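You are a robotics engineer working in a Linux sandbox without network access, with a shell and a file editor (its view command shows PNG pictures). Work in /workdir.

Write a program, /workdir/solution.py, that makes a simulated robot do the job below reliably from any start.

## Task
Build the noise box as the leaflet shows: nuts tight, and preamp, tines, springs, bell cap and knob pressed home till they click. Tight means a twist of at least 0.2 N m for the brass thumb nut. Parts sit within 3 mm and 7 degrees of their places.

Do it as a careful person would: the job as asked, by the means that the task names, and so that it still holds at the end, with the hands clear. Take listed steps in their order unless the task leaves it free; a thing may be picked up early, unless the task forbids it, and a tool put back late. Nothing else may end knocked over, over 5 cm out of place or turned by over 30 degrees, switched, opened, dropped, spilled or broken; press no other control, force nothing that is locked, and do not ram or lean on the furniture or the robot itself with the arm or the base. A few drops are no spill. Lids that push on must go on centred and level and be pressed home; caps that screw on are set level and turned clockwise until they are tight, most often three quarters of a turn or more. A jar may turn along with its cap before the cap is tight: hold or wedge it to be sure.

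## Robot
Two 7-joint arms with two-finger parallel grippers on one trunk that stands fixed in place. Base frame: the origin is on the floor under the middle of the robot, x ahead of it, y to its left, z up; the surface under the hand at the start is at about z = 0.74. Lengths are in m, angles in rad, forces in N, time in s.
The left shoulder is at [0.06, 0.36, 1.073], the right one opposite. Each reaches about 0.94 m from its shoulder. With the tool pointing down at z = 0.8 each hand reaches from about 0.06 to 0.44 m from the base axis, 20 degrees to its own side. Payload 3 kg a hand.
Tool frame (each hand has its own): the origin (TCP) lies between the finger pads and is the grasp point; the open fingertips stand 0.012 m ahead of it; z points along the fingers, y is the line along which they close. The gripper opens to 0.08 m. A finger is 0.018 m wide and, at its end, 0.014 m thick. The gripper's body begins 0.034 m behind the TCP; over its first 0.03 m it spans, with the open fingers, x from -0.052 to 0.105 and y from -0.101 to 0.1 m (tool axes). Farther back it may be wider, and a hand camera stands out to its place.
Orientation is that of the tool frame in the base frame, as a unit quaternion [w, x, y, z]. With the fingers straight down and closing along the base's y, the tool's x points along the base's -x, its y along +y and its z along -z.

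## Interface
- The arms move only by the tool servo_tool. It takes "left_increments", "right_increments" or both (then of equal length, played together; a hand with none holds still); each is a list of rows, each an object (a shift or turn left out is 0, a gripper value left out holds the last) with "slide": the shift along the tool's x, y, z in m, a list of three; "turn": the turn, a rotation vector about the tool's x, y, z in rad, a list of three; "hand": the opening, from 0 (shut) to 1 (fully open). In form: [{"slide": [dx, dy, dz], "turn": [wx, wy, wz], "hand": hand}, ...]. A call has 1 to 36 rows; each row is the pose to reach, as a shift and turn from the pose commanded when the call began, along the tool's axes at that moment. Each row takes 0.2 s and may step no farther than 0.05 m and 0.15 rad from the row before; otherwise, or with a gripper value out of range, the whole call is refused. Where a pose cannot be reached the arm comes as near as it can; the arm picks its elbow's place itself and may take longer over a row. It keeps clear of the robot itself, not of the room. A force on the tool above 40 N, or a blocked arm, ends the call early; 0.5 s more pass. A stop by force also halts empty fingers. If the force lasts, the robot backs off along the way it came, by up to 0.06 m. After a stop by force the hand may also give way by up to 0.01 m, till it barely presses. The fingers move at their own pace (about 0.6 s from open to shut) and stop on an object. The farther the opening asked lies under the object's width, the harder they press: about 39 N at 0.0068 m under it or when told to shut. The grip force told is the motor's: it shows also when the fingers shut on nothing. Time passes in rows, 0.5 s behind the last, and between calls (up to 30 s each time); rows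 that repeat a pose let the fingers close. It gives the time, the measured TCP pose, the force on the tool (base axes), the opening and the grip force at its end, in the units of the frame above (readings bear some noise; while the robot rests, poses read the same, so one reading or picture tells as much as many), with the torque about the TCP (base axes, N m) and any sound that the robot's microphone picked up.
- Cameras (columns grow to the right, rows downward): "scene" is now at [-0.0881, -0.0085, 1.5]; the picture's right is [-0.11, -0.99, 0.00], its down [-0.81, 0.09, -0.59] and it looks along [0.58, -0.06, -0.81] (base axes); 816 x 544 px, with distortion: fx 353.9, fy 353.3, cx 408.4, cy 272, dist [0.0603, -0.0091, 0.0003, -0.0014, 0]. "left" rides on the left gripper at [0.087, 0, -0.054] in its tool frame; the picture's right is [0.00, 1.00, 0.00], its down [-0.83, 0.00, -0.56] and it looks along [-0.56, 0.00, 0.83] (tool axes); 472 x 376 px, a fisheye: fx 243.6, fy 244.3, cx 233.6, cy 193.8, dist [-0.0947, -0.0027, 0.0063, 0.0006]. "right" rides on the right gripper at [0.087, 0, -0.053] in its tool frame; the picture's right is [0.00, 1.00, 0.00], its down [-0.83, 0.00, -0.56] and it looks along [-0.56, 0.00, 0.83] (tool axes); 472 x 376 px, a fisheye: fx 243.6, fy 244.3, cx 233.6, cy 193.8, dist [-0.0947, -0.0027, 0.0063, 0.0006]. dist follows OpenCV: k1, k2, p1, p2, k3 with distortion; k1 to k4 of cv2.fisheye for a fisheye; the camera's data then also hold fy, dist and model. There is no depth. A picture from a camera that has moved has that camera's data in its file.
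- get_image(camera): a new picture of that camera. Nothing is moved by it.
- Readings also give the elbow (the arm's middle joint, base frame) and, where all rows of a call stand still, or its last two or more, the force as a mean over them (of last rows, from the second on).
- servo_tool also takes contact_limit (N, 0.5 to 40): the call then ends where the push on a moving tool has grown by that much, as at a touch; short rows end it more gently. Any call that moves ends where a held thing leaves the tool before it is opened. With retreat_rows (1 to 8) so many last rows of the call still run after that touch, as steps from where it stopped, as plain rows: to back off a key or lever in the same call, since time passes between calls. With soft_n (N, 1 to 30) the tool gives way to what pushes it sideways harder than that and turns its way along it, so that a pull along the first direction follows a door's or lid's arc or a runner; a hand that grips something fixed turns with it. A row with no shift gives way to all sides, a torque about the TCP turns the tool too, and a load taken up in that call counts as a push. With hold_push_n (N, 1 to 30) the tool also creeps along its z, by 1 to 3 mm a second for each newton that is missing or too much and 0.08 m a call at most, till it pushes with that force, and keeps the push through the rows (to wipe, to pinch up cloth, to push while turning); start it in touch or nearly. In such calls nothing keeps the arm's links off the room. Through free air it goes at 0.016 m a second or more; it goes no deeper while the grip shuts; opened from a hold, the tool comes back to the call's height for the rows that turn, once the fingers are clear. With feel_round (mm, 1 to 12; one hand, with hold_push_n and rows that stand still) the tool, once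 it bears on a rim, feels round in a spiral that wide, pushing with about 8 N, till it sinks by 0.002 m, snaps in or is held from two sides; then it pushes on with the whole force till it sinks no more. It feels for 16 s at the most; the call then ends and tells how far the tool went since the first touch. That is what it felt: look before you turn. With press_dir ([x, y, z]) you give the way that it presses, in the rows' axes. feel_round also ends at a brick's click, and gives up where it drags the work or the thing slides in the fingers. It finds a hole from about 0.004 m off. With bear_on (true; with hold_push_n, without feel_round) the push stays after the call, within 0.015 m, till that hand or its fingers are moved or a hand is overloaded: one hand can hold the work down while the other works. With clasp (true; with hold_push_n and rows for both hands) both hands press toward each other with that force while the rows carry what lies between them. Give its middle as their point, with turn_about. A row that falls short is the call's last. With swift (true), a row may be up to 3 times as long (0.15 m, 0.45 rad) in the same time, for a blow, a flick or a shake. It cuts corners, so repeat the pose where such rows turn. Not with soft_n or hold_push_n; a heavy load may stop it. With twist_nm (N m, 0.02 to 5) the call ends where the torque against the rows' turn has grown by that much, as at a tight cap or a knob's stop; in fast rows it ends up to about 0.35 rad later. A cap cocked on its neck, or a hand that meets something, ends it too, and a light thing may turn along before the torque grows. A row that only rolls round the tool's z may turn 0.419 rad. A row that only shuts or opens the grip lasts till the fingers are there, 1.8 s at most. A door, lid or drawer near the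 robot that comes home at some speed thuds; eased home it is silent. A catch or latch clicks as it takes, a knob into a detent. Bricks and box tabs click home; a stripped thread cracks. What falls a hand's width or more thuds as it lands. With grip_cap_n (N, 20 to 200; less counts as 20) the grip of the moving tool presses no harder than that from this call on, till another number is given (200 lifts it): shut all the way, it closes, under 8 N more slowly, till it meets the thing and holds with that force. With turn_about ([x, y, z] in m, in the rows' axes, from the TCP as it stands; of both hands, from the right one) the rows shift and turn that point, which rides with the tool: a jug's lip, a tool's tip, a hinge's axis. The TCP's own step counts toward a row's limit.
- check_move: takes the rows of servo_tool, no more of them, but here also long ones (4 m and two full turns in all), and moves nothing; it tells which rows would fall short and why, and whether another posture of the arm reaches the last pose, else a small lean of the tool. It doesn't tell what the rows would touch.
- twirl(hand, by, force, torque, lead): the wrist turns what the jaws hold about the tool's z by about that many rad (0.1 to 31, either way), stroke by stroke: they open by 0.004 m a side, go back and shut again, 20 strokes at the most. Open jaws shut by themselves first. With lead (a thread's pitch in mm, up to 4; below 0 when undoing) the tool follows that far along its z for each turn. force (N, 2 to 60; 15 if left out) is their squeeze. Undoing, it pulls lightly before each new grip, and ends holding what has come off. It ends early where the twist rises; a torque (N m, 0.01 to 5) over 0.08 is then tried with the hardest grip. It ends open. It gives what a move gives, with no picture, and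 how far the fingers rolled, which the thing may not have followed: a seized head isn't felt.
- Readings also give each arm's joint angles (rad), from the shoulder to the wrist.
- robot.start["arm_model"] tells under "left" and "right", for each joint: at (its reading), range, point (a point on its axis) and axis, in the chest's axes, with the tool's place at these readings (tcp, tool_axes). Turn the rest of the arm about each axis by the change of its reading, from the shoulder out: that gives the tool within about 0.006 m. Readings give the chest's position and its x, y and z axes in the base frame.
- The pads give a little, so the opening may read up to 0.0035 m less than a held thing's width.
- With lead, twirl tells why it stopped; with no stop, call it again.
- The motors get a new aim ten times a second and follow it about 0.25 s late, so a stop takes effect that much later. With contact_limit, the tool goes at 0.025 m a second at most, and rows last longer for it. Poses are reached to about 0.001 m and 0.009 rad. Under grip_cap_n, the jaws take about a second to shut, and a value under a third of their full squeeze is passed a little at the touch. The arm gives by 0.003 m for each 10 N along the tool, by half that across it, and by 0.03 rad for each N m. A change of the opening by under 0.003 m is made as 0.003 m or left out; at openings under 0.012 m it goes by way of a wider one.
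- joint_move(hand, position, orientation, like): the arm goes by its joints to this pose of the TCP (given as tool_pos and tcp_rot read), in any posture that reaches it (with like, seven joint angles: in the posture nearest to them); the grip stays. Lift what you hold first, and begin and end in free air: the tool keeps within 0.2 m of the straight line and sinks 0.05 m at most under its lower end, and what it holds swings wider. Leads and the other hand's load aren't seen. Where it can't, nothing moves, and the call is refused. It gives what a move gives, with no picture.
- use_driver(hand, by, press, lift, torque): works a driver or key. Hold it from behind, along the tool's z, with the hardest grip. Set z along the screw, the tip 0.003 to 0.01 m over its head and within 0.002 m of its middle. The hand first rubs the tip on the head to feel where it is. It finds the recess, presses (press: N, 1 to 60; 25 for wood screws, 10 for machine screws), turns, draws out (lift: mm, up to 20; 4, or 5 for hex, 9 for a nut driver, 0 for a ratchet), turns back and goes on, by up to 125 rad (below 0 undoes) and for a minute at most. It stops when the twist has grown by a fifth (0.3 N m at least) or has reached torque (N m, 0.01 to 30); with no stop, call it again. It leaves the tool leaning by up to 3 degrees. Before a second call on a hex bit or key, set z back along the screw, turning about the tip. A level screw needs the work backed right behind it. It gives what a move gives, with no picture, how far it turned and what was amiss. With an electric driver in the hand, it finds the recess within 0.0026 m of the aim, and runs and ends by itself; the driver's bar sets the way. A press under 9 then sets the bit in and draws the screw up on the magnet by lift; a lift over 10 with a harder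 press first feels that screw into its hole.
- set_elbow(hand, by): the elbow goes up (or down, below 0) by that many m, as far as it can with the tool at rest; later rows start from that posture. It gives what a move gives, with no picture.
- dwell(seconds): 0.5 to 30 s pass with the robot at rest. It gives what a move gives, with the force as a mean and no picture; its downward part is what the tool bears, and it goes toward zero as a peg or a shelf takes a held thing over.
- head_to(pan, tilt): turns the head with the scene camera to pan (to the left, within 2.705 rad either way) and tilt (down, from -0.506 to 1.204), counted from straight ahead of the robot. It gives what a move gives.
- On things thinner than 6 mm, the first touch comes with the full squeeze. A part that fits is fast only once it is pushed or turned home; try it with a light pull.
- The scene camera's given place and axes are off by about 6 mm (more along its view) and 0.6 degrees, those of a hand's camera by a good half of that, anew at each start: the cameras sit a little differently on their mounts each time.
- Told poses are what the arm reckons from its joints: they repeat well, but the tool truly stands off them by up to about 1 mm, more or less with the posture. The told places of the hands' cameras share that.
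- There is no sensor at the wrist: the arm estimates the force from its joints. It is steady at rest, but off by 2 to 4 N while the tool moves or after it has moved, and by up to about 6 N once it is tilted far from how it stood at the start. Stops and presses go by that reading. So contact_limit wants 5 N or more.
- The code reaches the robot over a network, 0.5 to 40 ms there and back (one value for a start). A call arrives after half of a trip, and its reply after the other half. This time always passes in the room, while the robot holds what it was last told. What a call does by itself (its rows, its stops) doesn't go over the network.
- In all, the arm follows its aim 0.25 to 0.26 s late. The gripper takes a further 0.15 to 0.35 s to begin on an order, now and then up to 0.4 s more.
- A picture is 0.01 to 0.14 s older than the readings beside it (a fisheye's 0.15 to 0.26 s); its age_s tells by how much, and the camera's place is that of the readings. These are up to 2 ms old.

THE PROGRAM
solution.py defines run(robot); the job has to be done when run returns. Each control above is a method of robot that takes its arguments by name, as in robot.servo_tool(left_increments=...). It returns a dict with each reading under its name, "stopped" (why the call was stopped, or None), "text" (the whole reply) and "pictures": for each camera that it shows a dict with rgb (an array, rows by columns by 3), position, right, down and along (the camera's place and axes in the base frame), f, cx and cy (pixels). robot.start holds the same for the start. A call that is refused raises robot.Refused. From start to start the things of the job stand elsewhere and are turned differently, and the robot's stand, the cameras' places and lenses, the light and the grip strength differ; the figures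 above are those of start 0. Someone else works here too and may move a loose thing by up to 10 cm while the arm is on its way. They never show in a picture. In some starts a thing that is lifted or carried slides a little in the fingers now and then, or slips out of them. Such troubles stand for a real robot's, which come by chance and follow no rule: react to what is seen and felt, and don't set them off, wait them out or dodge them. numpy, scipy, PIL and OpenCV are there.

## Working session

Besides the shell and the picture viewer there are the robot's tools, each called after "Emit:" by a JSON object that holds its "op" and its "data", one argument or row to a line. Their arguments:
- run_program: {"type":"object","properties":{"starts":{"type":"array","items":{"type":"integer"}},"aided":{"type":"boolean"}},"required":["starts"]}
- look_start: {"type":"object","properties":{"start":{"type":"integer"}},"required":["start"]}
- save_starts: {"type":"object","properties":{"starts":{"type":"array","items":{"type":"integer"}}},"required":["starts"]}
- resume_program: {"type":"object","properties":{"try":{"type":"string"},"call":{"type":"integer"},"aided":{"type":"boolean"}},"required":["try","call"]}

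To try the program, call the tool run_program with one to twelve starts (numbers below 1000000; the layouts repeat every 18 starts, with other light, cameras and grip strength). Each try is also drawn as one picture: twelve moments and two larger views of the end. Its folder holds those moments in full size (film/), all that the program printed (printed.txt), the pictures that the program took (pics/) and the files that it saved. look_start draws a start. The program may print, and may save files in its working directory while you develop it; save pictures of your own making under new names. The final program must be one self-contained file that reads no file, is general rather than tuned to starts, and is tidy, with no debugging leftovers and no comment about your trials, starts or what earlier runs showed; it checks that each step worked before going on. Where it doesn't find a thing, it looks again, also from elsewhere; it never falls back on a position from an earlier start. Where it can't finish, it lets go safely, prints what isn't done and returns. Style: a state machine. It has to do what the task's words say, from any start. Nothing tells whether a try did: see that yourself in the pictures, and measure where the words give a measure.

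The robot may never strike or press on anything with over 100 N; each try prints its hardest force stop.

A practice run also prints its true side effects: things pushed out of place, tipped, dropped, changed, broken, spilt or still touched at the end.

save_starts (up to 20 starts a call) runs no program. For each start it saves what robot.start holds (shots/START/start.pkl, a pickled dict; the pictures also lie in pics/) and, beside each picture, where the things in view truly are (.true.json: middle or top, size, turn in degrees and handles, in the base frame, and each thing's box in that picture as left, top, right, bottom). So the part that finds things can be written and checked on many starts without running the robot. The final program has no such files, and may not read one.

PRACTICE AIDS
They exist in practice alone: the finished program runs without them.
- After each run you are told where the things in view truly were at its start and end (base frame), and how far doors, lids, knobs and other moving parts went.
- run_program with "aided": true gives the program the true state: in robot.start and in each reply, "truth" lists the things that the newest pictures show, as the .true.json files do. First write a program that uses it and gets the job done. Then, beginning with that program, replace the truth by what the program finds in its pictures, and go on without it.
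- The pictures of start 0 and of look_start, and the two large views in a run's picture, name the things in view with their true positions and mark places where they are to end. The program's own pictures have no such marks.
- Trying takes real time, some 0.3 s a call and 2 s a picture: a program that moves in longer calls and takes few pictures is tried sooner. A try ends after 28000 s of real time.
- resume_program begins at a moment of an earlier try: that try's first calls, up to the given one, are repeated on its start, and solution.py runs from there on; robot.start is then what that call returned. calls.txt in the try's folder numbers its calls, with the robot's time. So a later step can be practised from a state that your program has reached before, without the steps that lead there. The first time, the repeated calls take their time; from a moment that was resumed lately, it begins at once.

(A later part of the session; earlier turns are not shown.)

```bash
cd /workdir && cat dev/src/80_build.py
```

```text
# -------------------------------------------------------------------------------- state machine

@dataclass
class Job:
    """One part to fit: where it sits on its host, in millimetres, and how it goes on.

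    It first meets the host entry over its seat, and is in its hole once it is lower than inside.
    """

    kind: Kind
    host: Kind
    seat: tuple
    entry: float
    inside: float
    clicks: bool = False


THREAD = 6.0
JOBS = [Job(BATTERY, CASE, (*BATTERY_FRAME, FLOOR), 5, 2.5),
        Job(PREAMP, CASE, (*PREAMP_FRAME, FLOOR), 5, 4, clicks=True),
        Job(PUCK, CASE, (*PUCK_FRAME, FLOOR), 5, 2.5),
        Job(BOARD, CASE, (0, 0, DECK), 22, 19),
        *[Job(NUT, CASE, (*STUDS[k], DECK + THREAD), 11, 7) for k in (0, 3, 2, 1)],
        *[Job(SPRING, BOARD, (*peg, 2), 9.5, 7, clicks=True) for peg in PEGS],
        *[Job(tine, BOARD, (*hole, 3.5), 14.5, 11, clicks=True) for tine, hole in zip(TINE, HOLES)],
        Job(BELL, BOARD, (*POST, 10), 13, 9),
        Job(KNOB, BOARD, (*SHAFT, 1), 10, 7.5, clicks=True),
        Job(CAP, BOARD, (*POST, 28), 9, 6.5, clicks=True)]


class State(Enum):
    SURVEY = auto()
    FIND_BOX = auto()
    CHOOSE = auto()
    SEARCH = auto()
    LOCATE = auto()
    PICK = auto()
    CARRY = auto()
    SET_DOWN = auto()
    ALIGN = auto()
    INSERT = auto()
    VERIFY = auto()
    TIGHTEN = auto()
    RECOVER = auto()
    FINISH = auto()
    DONE = auto()


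class Builder:
    """The state machine. Each state is the method of its name, which returns the next state."""

    PATIENCE, TIME_LIMIT = 22, 3600
    STATIONS = [(-0.42, -0.11), (-0.42, 0.09), (-0.21, 0.09), (-0.21, -0.11), (0.0, -0.11),
                (0.0, 0.09), (0.21, 0.09), (0.42, 0.09), (0.42, -0.11), (0.21, -0.11)]

    def __init__(self, robot):
        self.robot = robot
        self.arms = left, right = Arm(robot, "left"), Arm(robot, "right")
        left.other, right.other = right, left
        self.arm, self.world, self.jobs = left, None, list(JOBS)
        self.part = self.origin = self.held = self.width = None
        self.surveyed, self.box_lost, self.setbacks, self.misses = False, False, 0, 0
        self.last_seen, self.turned, self.shunned, self.mirages = None, 0.0, [], []

    def run(self):
        state = State.SURVEY
        while state is not State.DONE:
            try:
                state = getattr(self, state.name.lower())()
            except (Trouble, self.robot.Refused) as trouble:
                print(f"{self.job.kind.name}, {state.name.lower()}: {trouble}")
                state, self.setbacks = State.RECOVER, self.setbacks + 1
            late = max(arm.clock for arm in self.arms) > self.TIME_LIMIT
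            if (self.setbacks > self.PATIENCE or late) and state is not State.DONE:
                state = State.FINISH

    @property
    def job(self):
        return self.jobs[0]

    @property
    def seat(self):
        host = next(body for body in self.world.assembly if body.kind is self.job.host)
        return host.pose @ shift(MM * np.array(self.job.seat))

    @property
    def height_left(self):
        """How far the held part is over its seat."""
        return (self.arm.tool @ self.held)[2, 3] - self.seat[2, 3]

    @property
    def waiting_height(self):
        """Millimetres over the seat at which the part clears its host, even if it has slid to the fingertips."""
        return self.job.entry + np.clip(14 - self.arm.load[:, 2].min(initial=2 * MM) / MM, 12, 26)

    def visit(self, tools, costs, arms=None):
        """Takes a picture from the best of some tool poses, or returns None if none is in reach."""
        terrain = self.world.terrain()
        costs = np.where(terrain.above(apply(tools, HAND_HULL), 24).min(1) > 0.02, costs, np.inf)
        options = [(*arm.best_posture(tools, costs, terrain), arm) for arm in arms or self.arms]
        cost, _, q, arm = min(options, key=lambda option: option[0])
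        if cost == np.inf:
            return None
        self.arm = arm
        arm.travel(q, terrain)
        return arm.look()

    def look_down(self, x, y, arms=None, height=0.28):
        return self.visit(*overhead(place(self.world.mat @ shift([x, y, height]))), arms)

    def track(self, view, carried=()):
        self.box_lost = self.world.track([view], carried) < IN_SIGHT
        if self.box_lost:
            raise Trouble("the box is not where it was")

    def look_closely(self, body, earlier=()):
        """Two more pictures of a body, from different sides."""
        views, terrain = list(earlier), self.world.terrain()
        for _ in range(2):
            views.append(self.visit(*viewpoints(body.centre, body.shape.radius, terrain, views)))
            if views[-1] is None:
                raise Trouble("no way to look at it")
        return views[-2:]

    # ---- finding things

    def survey(self):
        self.world, views = World(self.find_mat()), []
        for arm, stations in zip(self.arms, (self.STATIONS[:5], self.STATIONS[:4:-1])):
            seen = [view for view in (self.look_down(x, y, [arm]) for x, y in stations) if view]
            views += seen + self.calibrate_camera(arm, seen)
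        self.world.explore(views)
        self.surveyed, self.setbacks = True, 0
        return State.CHOOSE

    def find_mat(self):
        picture = self.robot.start["pictures"]["scene"]
        for pan, tilt_down in ((0.0, 0.95), (-0.35, 0.95), (0.35, 0.95), (0.0, 0.7), (0.0, 1.15)):
            level = along(Z, TABLE + MAT_THICKNESS)
            mat = Chart([View(picture, Mount())], level, (0.1, 1.0), (-0.9, 0.7)).mat()
            if mat is not None:
                return mat
            self.robot.head_to(pan=pan, tilt=tilt_down)
            picture = self.robot.get_image(camera="scene")["pictures"]["scene"]
        raise Trouble("the mat is not in sight")

    def calibrate_camera(self, arm, seen):
        """Looks at the case with the hand turned various ways, to learn how the camera sits."""
        case = self.world.case
        self.world.find_box(best_views(place(self.world.mat), seen, [], 2))
        views, over = best_views(case.centre, seen, [], 1), shift(place(case.pose) + 0.165 * Z)
        for yaw, pitch in ((0, 0), (0.7, 0), (1.5, 0), (-0.7, 0), (-1.5, 0), (0, 0.45), (0, -0.25)):
            tool = along(X, 0.12 * pitch) @ over @ tool_down(yaw, pitch)
            views.append(self.visit(*aslant(tool, 0.15, arm.kinematics.shoulder), [arm]))
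        views = [view for view in views if view]
        for guess in (case.pose, case.pose @ CASE.twin):
            case.pose, arm.mount.offset = guess, np.zeros(6)
            if len(views) > 4 and calibrate(case, views) > 0.55:
                return views[1:]
        raise Trouble(f"the {arm.side} camera does not agree with itself")

    def find_box(self):
        """Looks for the box from above after it has been lost from sight."""
        arms = self.arms if self.held is None else [self.arm]
        views = [view for view in (self.look_down(x, 0.0, arms, 0.36) for x in (-0.1, 0.1)) if view]
        if views:
            self.world.find_box(views)
            self.box_lost = self.world.track(views) < IN_SIGHT
        if self.box_lost:
            raise Trouble("the box is not in sight")
        return State.RECOVER

    def choose(self):
        if not self.jobs:
            return State.FINISH
        parts = [body for body in self.world.loose if body.kind is self.job.kind]
        if not parts or self.last_seen is not None and self.world.missing(self.job.kind):
            return State.SEARCH
        self.part = max(parts, key=self.priority)
        return State.LOCATE

    def priority(self, part):
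        """First comes a part that blocks the seat, then the one farthest back; trouble counts against it."""
        blocks = gap(part.centre[:2], place(self.seat)[:2]) < 0.06 and part.centre[2] > self.world.mat[2, 3] + RIM * MM
        return 2.5 * blocks + part.centre @ self.world.mat[:3, 1] - self.shunned.count(part)

    def search(self):
        """Looks all over the bench for a part, beginning where it was last seen."""
        world, kind, views = self.world, self.job.kind, []
        stations = self.STATIONS + DICE.uniform(-0.04, 0.04, (len(self.STATIONS), 2))
        if self.last_seen is not None:
            last = apply(inverse(world.mat), self.last_seen[None])[0, :2]
            stations = [last + [0.03, 0], last - [0.05, 0.04], *stations[np.argsort(gap(stations, last))]]
        self.last_seen = None
        for x, y in stations:
            view = self.look_down(x, y)
            if view is not None:
                views.append(view)
                world.track([view])
                if len(views) > 1 and self.spot(views[-4:], LIKELY):
                    return State.CHOOSE
        if self.spot(views, PLAUSIBLE):
            return State.CHOOSE
        self.mirages, self.setbacks = [], self.setbacks + 3
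        raise Trouble("it is nowhere in sight")

    def spot(self, views, least):
        """Whether the views show a missing part for the job, apart from what last proved not to be one."""
        world, known = self.world, len(self.world.loose)
        world.find([self.job.kind], views, world.ground(), self.mirages[-4:] + world.lookalikes(), least)
        return len(world.loose) > known

    def locate(self):
        """Measures the part from close by, and checks that its neighbours are where they were."""
        world, part, views = self.world, self.part, []
        self.last_seen = part.centre
        for _ in range(2 + (self.shunned.count(part) > 1)):
            views += self.look_closely(part, views)
            finder = Finder(part.kind, world.ground(), views, world.bodies_but(part))
            found, merit = finder.locate(place(part.pose @ along(Z, part.kind.height * MM)), [part.pose])
            if merit < 0.9 or merit > LIKELY and self.shunned.count(part) < 2:
                break
        if merit < PLAUSIBLE or merit < LIKELY and self.shunned.count(part) > 2:
            world.loose.remove(part)
            self.mirages.append(part)
            self.spot(views, LIKELY)
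            raise Trouble("it is not where it was")
        part.pose = found.pose
        world.review(part, views)
        return State.PICK

    # ---- handling things

    def pick(self):
        world, part = self.world, self.part
        self.shunned.append(part)
        grasp = plan_grasp(part, self.seat, self.arms, world)
        if grasp is None:
            raise Trouble("no way to take it")
        arm = self.arm = grasp.arm
        terrain, held = world.terrain(), inverse(grasp.tool) @ part.pose
        if part.kind is BOARD and self.hover_over_seat(held, grasp.width):  # the board will hide the case
            self.track(arm.look())
        self.hover(grasp.tool, grasp.q, terrain, opening=grasp.width + FINGER_GAP)
        level = tilt(part.pose) < DEG
        turns = [0.05, 0.05, 0.01 if part.kind.round else 1] if level else 1.5
        spread = leeway([1.5, 1.5, 0.15 if level else 0.4], turns)
        seen = Body(part.shape, part.pose)
        if refine(seen, [arm.look()], spread, shift(part.centre), world.bodies_but(part), (4, 3, 2, 1.5)) < 0.22:
            raise Trouble("it has moved")
        part.pose = seen.pose
        tool = part.pose @ inverse(held)
        arm.go(along(Z, 0.03) @ tool)
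        arm.go(tool, step=5 * MM, contact_limit=9)
        arm.grip(0.0, grip_cap_n=200)
        if not -4.5 < (arm.opening - grasp.width) / MM < 2 + 4 * grasp.relay or arm.opening < 2 * MM:
            arm.grip(grasp.width + FINGER_GAP)
            raise Trouble("the fingers missed it")
        self.take(held, grasp.width)
        arm.rise(0.03, step=0.01)
        self.check_hold()
        if part.kind is BOARD:
            world.clutter.append(world.footprint(part))
        self.setbacks += grasp.relay
        return State.SET_DOWN if grasp.relay else State.CARRY

    def hover(self, tool, q, terrain, height=HOVER, opening=None):
        """Brings the tool over a pose that a posture near q reaches."""
        goal = along(Z, height) @ tool
        self.arm.travel(self.arm.kinematics.solve(goal[None], q[None], False, 10)[0][0], terrain)
        if opening is not None:
            self.arm.grip(opening)

    def take(self, held, width):
        self.world.loose.remove(self.part)
        self.origin, self.held, self.width, self.misses = self.part.pose, held, width, 0
        self.arm.load, self.arm.clicked = apply(held, self.part.shape.tips), False

    def let_go(self):
        """Opens the fingers and draws them clear; the part counts as loose where it was left."""
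        self.part.pose = self.arm.tool @ self.held
        self.arm.grip(self.width + FINGER_GAP - 2 * MM)
        self.held, self.arm.load = None, self.arm.load[:0]
        self.world.loose.append(self.part)
        self.arm.rise(HOVER, step=0.012)

    def check_hold(self):
        self.last_seen = place(self.arm.tool)
        if self.arm.opening < max(self.width - 6 * MM, 2 * MM):
            self.held, self.arm.load = None, self.arm.load[:0]
            raise Trouble("it slipped out of the fingers")

    def hover_over_seat(self, held, width):
        """Brings the hand to where a part so held would hang over its seat; tells if it can get there."""
        terrain, tools = self.world.terrain(), spun(self.job.kind, self.seat, 10) @ inverse(held)
        costs = terrain.crowding(tools, width, width + FINGER_GAP - 2 * MM)
        cost, tool, q = self.arm.best_posture(tools, costs, terrain, HOVER)
        if cost < np.inf:
            self.hover(tool, q, terrain, self.waiting_height * MM)
        return cost < np.inf

    def carry(self):
        self.check_hold()
        return State.ALIGN if self.hover_over_seat(self.held, self.width) else State.SET_DOWN

    def set_down(self):
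        """Puts the part on an open patch, or back on its battens or into its rack."""
        self.check_hold()
        kind, terrain = self.job.kind, self.world.terrain()
        if kind.raised[1] and tilt(self.origin) < 45 * DEG:
            tools = self.origin[None] @ inverse(self.held)
            cost, tool, q = self.arm.best_posture(tools, np.zeros(1), terrain, HOVER)
        else:
            cost, tool, q = plan_set_down(kind, self.held, self.width, self.arm, self.world)
        if cost == np.inf:
            raise Trouble("no place to set it down")
        self.hover(tool, q, terrain, 0.025)
        self.check_hold()
        self.arm.lower(0.027)
        self.let_go()
        return State.LOCATE

    # ---- fitting things

    def sight(self, touching=False):
        """Measures the host, and the part in the fingers, in one picture."""
        arm, view = self.arm, self.arm.look()
        self.check_hold()
        self.part.pose = arm.tool @ self.held
        if self.job.kind is not BOARD:
            self.track(view, [self.part])
        fit_in_hand(self.part, view, touching, 0.25 if self.misses < 2 else 0.06)
        self.held = inverse(arm.tool) @ self.part.pose

    def tool_over_seat(self, height):
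        seat = self.seat
        if self.job.kind.round:
            seat = seat @ turn(Z, heading(inverse(seat) @ self.arm.tool @ self.held))
        return along(Z, height * MM) @ seat @ inverse(self.held)

    def align(self):
        for _ in range(3):
            self.sight()
            off = gap(place(self.arm.tool @ self.held)[:2], place(self.seat)[:2])
            if off < 1.5 * MM and tilt(self.arm.tool @ self.held) < 2 * DEG:
                break
            self.arm.go(self.tool_over_seat(self.waiting_height), step=0.01)
        return State.INSERT

    def insert(self):
        arm, job = self.arm, self.job
        for step in (4 * MM, 2 * MM):
            arm.go(self.tool_over_seat(job.entry + 3), step=step)
        arm.lower(self.height_left + 3 * MM)
        on_the_chamfer = self.height_left < (job.entry - 1) * MM
        if self.height_left > job.inside * MM and (on_the_chamfer or self.misses % 2) and job.kind is not BELL:
            arm.press(10, feel_round=min(2 + self.misses / 2, 5.5))
        if self.height_left < job.inside * MM:
            for force in (22, 30, 30) if job.clicks else (14,):
                if not arm.clicked and (job.clicks or self.height_left > 1.5 * MM):
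                    arm.press(force)
        self.check_hold()
        if arm.clicked if job.clicks else self.height_left < 2.5 * MM:
            self.let_go()
            return State.VERIFY
        self.misses += 1
        touching = self.height_left > job.inside * MM
        if touching:
            self.held = inverse(arm.tool) @ along(Z, job.entry * MM - self.height_left) @ arm.tool @ self.held
            self.sight(touching=True)
        arm.rise((job.entry + 3) * MM - self.height_left, step=3 * MM)
        if self.misses < 4:
            if not touching:
                self.sight()
            return State.INSERT
        raise Trouble("it does not go in")

    def verify(self):
        """Checks that the part sits in its place now that it is let go."""
        if not self.arm.clicked and not self.sits(0.0):
            raise Trouble("it does not sit in its place")
        self.part.pose = self.seat
        self.world.loose.remove(self.part)
        self.world.fitted.append(self.part)
        return State.TIGHTEN if self.job.kind is NUT else self.next_job()

    def sits(self, depth):
        """Whether pictures show the part on its seat, or by depth under it."""
        views = [self.arm.look()]
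        for _ in range(2):
            self.world.track(views)
            seat = self.seat @ along(Z, -depth)
            body = Body(self.part.shape, seat)
            share = refine(body, views, leeway([0.7, 0.7, 3], [2, 2, 1]), others=self.world.bodies_but(self.part))
            off = inverse(seat) @ body.pose
            right_way = all(tell(body, views) >= 0 for tell, _ in self.job.kind.tells)
            if share > 0.4 and gap(place(off), 0) < 2.2 * MM and tilt(off) < 5 * DEG and right_way:
                return True
            views = self.look_closely(body)
        return False

    def tighten(self):
        """Turns a nut till the fingers slip on it, feels twice that it resists, and ends on a full twist."""
        arm, tool, q, sweep = plan_sweep(self.part, self.arms, self.world)
        self.arm, thread = arm, THREAD * math.tau + 0.8
        self.hover(tool, q, self.world.terrain(), opening=ROUND_THE_NUT)
        self.track(arm.look())
        arm.go(pose(tool[:3, :3], [*self.seat[:2, 3], tool[2, 3]]), step=5 * MM, contact_limit=9)
        start, resisted, tight = arm.rolled, 0, False
        for _ in range(math.ceil(max(thread - self.turned, 0) / sweep) + 14):
            tight = resisted == 2
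            feel = {"step": 0.1, "twist_nm": 0.25} if self.turned > thread and not tight else {}
            arm.roll(min(sweep, max(thread - self.turned, 0.9)), 0.0, grip_cap_n=34, **feel)
            if arm.opening < 0.02:
                raise Trouble("the fingers missed the nut")
            if tight:
                break
            self.turned += arm.rolled - start
            resisted = resisted + 1 if "torque grew" in arm.stopped else 0
            arm.roll(start - arm.rolled, ROUND_THE_NUT)
        arm.grip(ROUND_THE_NUT)
        arm.rise(HOVER, step=0.012)
        if not tight or not self.sits(THREAD * MM):
            raise Trouble("the nut is not tight")
        self.part.pose = self.seat @ along(Z, -THREAD * MM)
        return self.next_job()

    def next_job(self):
        self.jobs.pop(0)
        self.part = self.last_seen = None
        self.setbacks, self.turned, self.shunned, self.mirages = 0, 0.0, [], []
        return State.CHOOSE

    # ---- getting out of trouble

    def recover(self):
        if self.held is not None:
            self.check_hold()
        elif self.arm.opening < 0.03:
            self.arm.grip(self.arm.opening + FINGER_GAP)
        if self.arm.tool[2, 3] < TABLE + 0.2:
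            self.arm.back_out()
        if not self.surveyed:
            return State.SURVEY
        if self.box_lost:
            return State.FIND_BOX
        if self.held is not None:
            stands_alone = self.job.kind.tipping > 0
            return State.SET_DOWN if self.misses >= (4 if stands_alone else 12) else State.CARRY
        return State.TIGHTEN if self.part in self.world.fitted else State.CHOOSE

    def finish(self):
        """Puts down what is still held, takes the hands clear and tells what is not done."""
        steps = [self.set_down] * (self.held is not None)
        steps += [lambda arm=arm: arm.park(self.world.terrain()) for arm in self.arms if self.world]
        for step in steps:
            try:
                step()
            except (Trouble, self.robot.Refused) as trouble:
                print(f"finishing: {trouble}")
        print("Not done: " + ", ".join(job.kind.name for job in self.jobs) if self.jobs else "The noise box is built.")
        return State.DONE


def run(robot):
    Builder(robot).run()
```

```bash
cd /workdir && cat dev/src/00_head.py dev/src/60_arm.py
```

```text
"""Builds the noise box of the leaflet with two arms and their hand cameras.

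Parts are found by colour, measured by fitting their outlines to pictures, and fitted one after
the other by a state machine (Builder). Lengths are in metres, except that shapes are given in
millimetres. Poses are 4 x 4 matrices; most functions take whole stacks of them.
"""
import copy
import functools
import itertools
import math
from dataclasses import dataclass
from enum import Enum, auto

import cv2
import numpy as np
from scipy.spatial.transform import Rotation

MM = 1e-3
DEG = math.pi / 180
X, Y, Z = np.eye(3)
DOWN = np.diag([-1.0, 1.0, -1.0, 1.0])
DICE = np.random.default_rng(0)


class Trouble(Exception):
    """A step did not go as planned."""


# ------------------------------------------------------------------------------------- geometry

def dot(a, b):
    return np.einsum("...k,...k->...", a, b)


def unit(v):
    return v / np.maximum(gap(v, 0), 1e-12)[..., None]


def rotation(v):
    v = np.asarray(v, float)
    return Rotation.from_rotvec(v.reshape(-1, 3)).as_matrix().reshape(v.shape + (3,))


def rotation_vector(R):
    return Rotation.from_matrix(R).as_rotvec()


def nearest_rotation(M):
    u, _, vt = np.linalg.svd(M)
    return u @ vt


def pose(R, p):
    R, p = np.asarray(R, float), np.asarray(p, float)
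    T = np.zeros(np.broadcast_shapes(R.shape[:-2], p.shape[:-1]) + (4, 4))
    T[..., :3, :3], T[..., :3, 3], T[..., 3, 3] = R, p, 1
    return T


def shift(p):
    return pose(np.eye(3), p)


def along(axis, distance):
    return shift(np.multiply.outer(distance, axis))


def turn(axis, angle):
    return pose(rotation(np.multiply.outer(angle, axis)), np.zeros(3))


def displacement(x):
    return pose(rotation(x[..., 3:]), x[..., :3])


def inverse(T):
    return np.linalg.inv(T)


def apply(T, points):
    return points @ T[..., :3, :3].swapaxes(-1, -2) + T[..., None, :3, 3]


def place(T):
    return T[..., :3, 3]


def tilt(T):
    """The angle between a pose's z axis and the vertical."""
    return np.arccos(np.clip(T[..., 2, 2], -1, 1))


def heading(T):
    return np.arctan2(T[..., 1, 0], T[..., 0, 0])


def gap(a, b):
    apart = np.asarray(a) - b
    return np.sqrt(dot(apart, apart))


def grid(*values):
    """Every combination of the values, as one flat array for each."""
    return [g.ravel() for g in np.meshgrid(*values, indexing="ij")]


def span(low, high, step):
    return np.linspace(low, high, max(2, math.ceil(abs(high - low) / step) + 1))


def tool_down(yaw, pitch=0.0):
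    """Fingers down, turned by yaw, and leaning by pitch so that the camera rises."""
    return turn(Z, yaw) @ turn(Y, pitch) @ DOWN



# ----------------------------------------------------------------------------------------- arms

class Arm:
    """One arm: its readings, its camera, and moves that keep clear of the terrain."""

    OPEN, STIFFNESS = 0.08, 2900.0

    def __init__(self, robot, side):
        self.robot, self.side, self.mount = robot, side, Mount()
        self.kinematics = Kinematics(robot.start, side)
        self.outward, self.refused = 1 if side == "left" else -1, []
        self.parking = np.array([0.4 if side == "left" else -0.1, -0.75, 0, 2.2, 0, 1.2, self.kinematics.rest[6]])
        self.other, self.load, self.clicked = None, np.zeros((0, 3)), False
        self.read(robot.start)
        self.last_free = self.q

    def read(self, reply):
        w, x, y, z = reply[f"{self.side}_tcp_rot"]
        self.tool = pose(Rotation.from_quat([x, y, z, w]).as_matrix(), reply[f"{self.side}_tool_pos"])
        self.q = np.array(reply[f"{self.side}_joint angles"])
        self.force = np.array(reply[f"{self.side}_contact_force"])
        self.opening, self.clock = reply[f"{self.side}_opening"], reply["clock"]
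        self.stopped = reply.get("stopped") or ""
        self.clicked |= any(sound in str(reply.get("heard")) for sound in ("snap", "click"))
        self.short = any("out of reach" in key for key in reply)

    def look(self):
        self.read(self.robot.dwell(seconds=0.5))
        picture = self.robot.get_image(camera=self.side)["pictures"][self.side]
        return View(picture, self.mount, self.tool, self.opening)

    def play(self, rows, **options):
        self.read(self.robot.servo_tool(**{f"{self.side}_increments": rows}, **options))

    def slide(self, goal, step=0.04, opening=None, **options):
        """Moves the tool in a straight line; tells whether it got there without a stop."""
        change = inverse(self.tool) @ goal
        slide, twist = place(change), rotation_vector(change[:3, :3])
        count = min(36, max(1, math.ceil(max(gap(slide, 0) / step, gap(twist, 0) / 0.14))))
        hand = {} if opening is None else {"hand": min(1.0, opening / self.OPEN)}
        self.play([{"slide": (slide * k / count).tolist(), "turn": (twist * k / count).tolist(), **hand}
                   for k in range(1, count + 1)], **options)
        return not self.stopped and not self.short

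    def go(self, goal, **options):
        if not self.slide(goal, **options) and (self.stopped or gap(place(self.tool), place(goal)) > 0.005):
            raise Trouble(self.stopped or f"the {self.side} arm falls short")

    def rise(self, height, **options):
        self.go(along(Z, height) @ self.tool, **options)

    def lower(self, height):
        """Sinks slowly by a height or till it touches."""
        arrived = self.slide(along(Z, -height) @ self.tool, 2 * MM, contact_limit=7)
        if not arrived and "as was asked" not in self.stopped:
            raise Trouble(self.stopped or f"the {self.side} arm falls short")

    def press(self, force, **options):
        """Pushes straight down, and takes the push off again."""
        self.play([{"slide": [0, 0, 0]}] * 6, hold_push_n=force, press_dir=(-self.tool[2, :3]).tolist(), **options)
        if self.force[2] > 5:
            self.slide(along(Z, self.force[2] / self.STIFFNESS) @ self.tool, 5 * MM)

    @property
    def rolled(self):
        return self.kinematics.roll_sense * self.q[6]

    def roll(self, angle, opening, step=0.41, **options):
        """Sets the fingers, then turns the hand about its axis."""
        count = math.ceil(abs(angle) / step)
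        turns = [{"turn": [0, 0, angle * (k + 1) / count]} for k in range(count)]
        self.play([{"hand": opening / self.OPEN}] + turns, **options)
        if self.short:
            raise Trouble(f"the {self.side} hand cannot turn that far")

    def grip(self, opening, **options):
        self.play([{"hand": min(1.0, opening / self.OPEN)}], **options)

    def swing(self, q):
        """Goes to a posture by the joints, in stages over which the tool keeps near a straight line."""
        tools = self.kinematics.forward(np.linspace(self.q, q, 21))[0]
        goal, path = tools[-1], place(tools)
        chord = np.linspace(path[0], path[-1], 21)
        if gap(path, chord).max() > 0.15 or chord[:, 2].min() - path[:, 2].min() > 0.03:
            self.swing((self.q + q) / 2)
            return self.swing(q)
        x, y, z, w = Rotation.from_matrix(goal[:3, :3]).as_quat().tolist()
        try:
            self.read(self.robot.joint_move(hand=self.side, position=place(goal).tolist(),
                                            orientation=[w, x, y, z], like=q.tolist()))
        except self.robot.Refused:
            self.refused.append(q)
            raise
        if self.stopped:
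            self.refused.append(q)
            raise Trouble(self.stopped)
        self.last_free = self.q

    def back_out(self):
        """Gets the hand up from wherever it is stuck."""
        if not self.slide(along(Z, 0.05) @ self.tool, 0.01) and "blocked" in self.stopped:
            self.swing(self.last_free)

    @property
    def parked(self):
        return np.abs(self.q - self.parking)[:6].max() < 0.35

    def room(self, q, terrain, other):
        """The least gap between the arm's links and the robot or the terrain."""
        balls = self.kinematics.balls(q)
        room = self.kinematics.room(balls, self.other.kinematics.balls(other[None]))
        return np.minimum(room, terrain.room(balls))

    def postures(self, goals, terrain, lift=0.0):
        """The best posture for each goal that also allows a lift, and its cost."""
        kinematics, count = self.kinematics, len(goals)
        seeds = np.vstack([kinematics.seeds(goals, swivel) for swivel in (0.0, 0.8, -0.8)])
        goals = np.tile(goals, (3, 1, 1))
        q, reached = kinematics.solve(goals, seeds)
        high, lifted = kinematics.solve(along(Z, lift) @ goals, q, False, 5)
        room = np.minimum(*(self.room(k, terrain, self.other.parking) for k in (q, high)))
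        cost = np.maximum(kinematics.strain(q)[0], kinematics.strain(high)[0])
        cost += 20 * np.maximum(0.03 - room, 0) + 0.04 * np.abs(q - self.q).max(1)
        cost += 2.5 * np.maximum(-self.outward * goals[:, 1, 3] - 0.15, 0)
        cost += sum(1.5 * (np.abs(q - refused)[:, :6].max(1) < 0.4) for refused in self.refused)
        cost = np.where(reached & lifted & (room > 0), cost, np.inf).reshape(3, count)
        return q.reshape(3, count, 7)[cost.argmin(0), np.arange(count)], cost.min(0) + 0.1 * (not self.other.parked)

    def best_posture(self, goals, costs, terrain, lift=0.0):
        """The cheapest of the goals to reach: its cost, the goal and the posture."""
        keep = np.argsort(costs)[:60]
        q, strain = self.postures(goals[keep], terrain, lift)
        best = np.argmin(costs[keep] + strain)
        return costs[keep][best] + strain[best], goals[keep][best], q[best]

    def way_is_clear(self, postures, terrain, margin):
        path = np.vstack([np.linspace(a, b, 4 + int(np.abs(b - a).max() / 0.06))
                          for a, b in zip(postures, postures[1:])])
        points = apply(self.kinematics.forward(path)[0], np.vstack([HAND_HULL, self.load]))
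        room = self.room(path, terrain, self.other.q)
        return terrain.above(points, margin).min() > 0.7 * margin * MM and room.min() > min(room[0], 0) - 0.006

    def raised(self, q):
        """Heights by which the tool can rise from a posture, with the postures there."""
        heights = np.array([0, 0.03, 0.06, 0.1, 0.14, 0.2])
        goals = along(Z, heights) @ self.kinematics.forward(q[None])[0]
        high, reached = self.kinematics.solve(goals, np.tile(q, (len(heights), 1)), False, 10)
        return [(0.0, q)] + list(zip(heights[1:][reached[1:]], high[1:][reached[1:]]))

    def route(self, q, terrain):
        """The lowest clear way to a posture: the rise at first, postures to pass, and the descent."""
        high = self.kinematics.rest - [0, 0.45, 0, 0.1, 0, -0.1, 0]
        plain, detours = ([], [high], [self.parking]), (self.q + q + high) / 3 + DICE.normal(0, 0.25, (12, 1, 7))
        detours = detours.clip(self.kinematics.low + 0.3, self.kinematics.high - 0.3)
        for choices, margin in ((plain, 24), (plain, 14), (detours, 14)):
            ways = sorted(itertools.product(self.raised(self.q), choices, self.raised(q)),
                          key=lambda way: way[0][0] + len(way[1]) / 4 + way[2][0])
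            for (rise, first), stations, (descent, last) in ways:
                if self.way_is_clear([first, *stations, last], terrain, margin):
                    return rise, [*stations, last], descent
        self.refused.append(q)
        raise Trouble(f"the {self.side} arm finds no way")

    def travel(self, q, terrain, goal=None):
        """Brings the arm to a posture by a way that is clear, and the tool to the goal under it."""
        if q is not self.parking:
            self.other.park(terrain)
        rise, postures, descent = self.route(q, terrain)
        if rise:
            self.rise(rise)
        for posture in postures:
            self.swing(posture)
        if descent or goal is not None:
            self.go(along(Z, -descent) @ self.tool if goal is None else goal)

    def park(self, terrain):
        if not self.parked:
            self.travel(self.parking, terrain)
```

```bash
cd /workdir && cp solution.py tmp/final_v2.py
```

```text
(no output)
```

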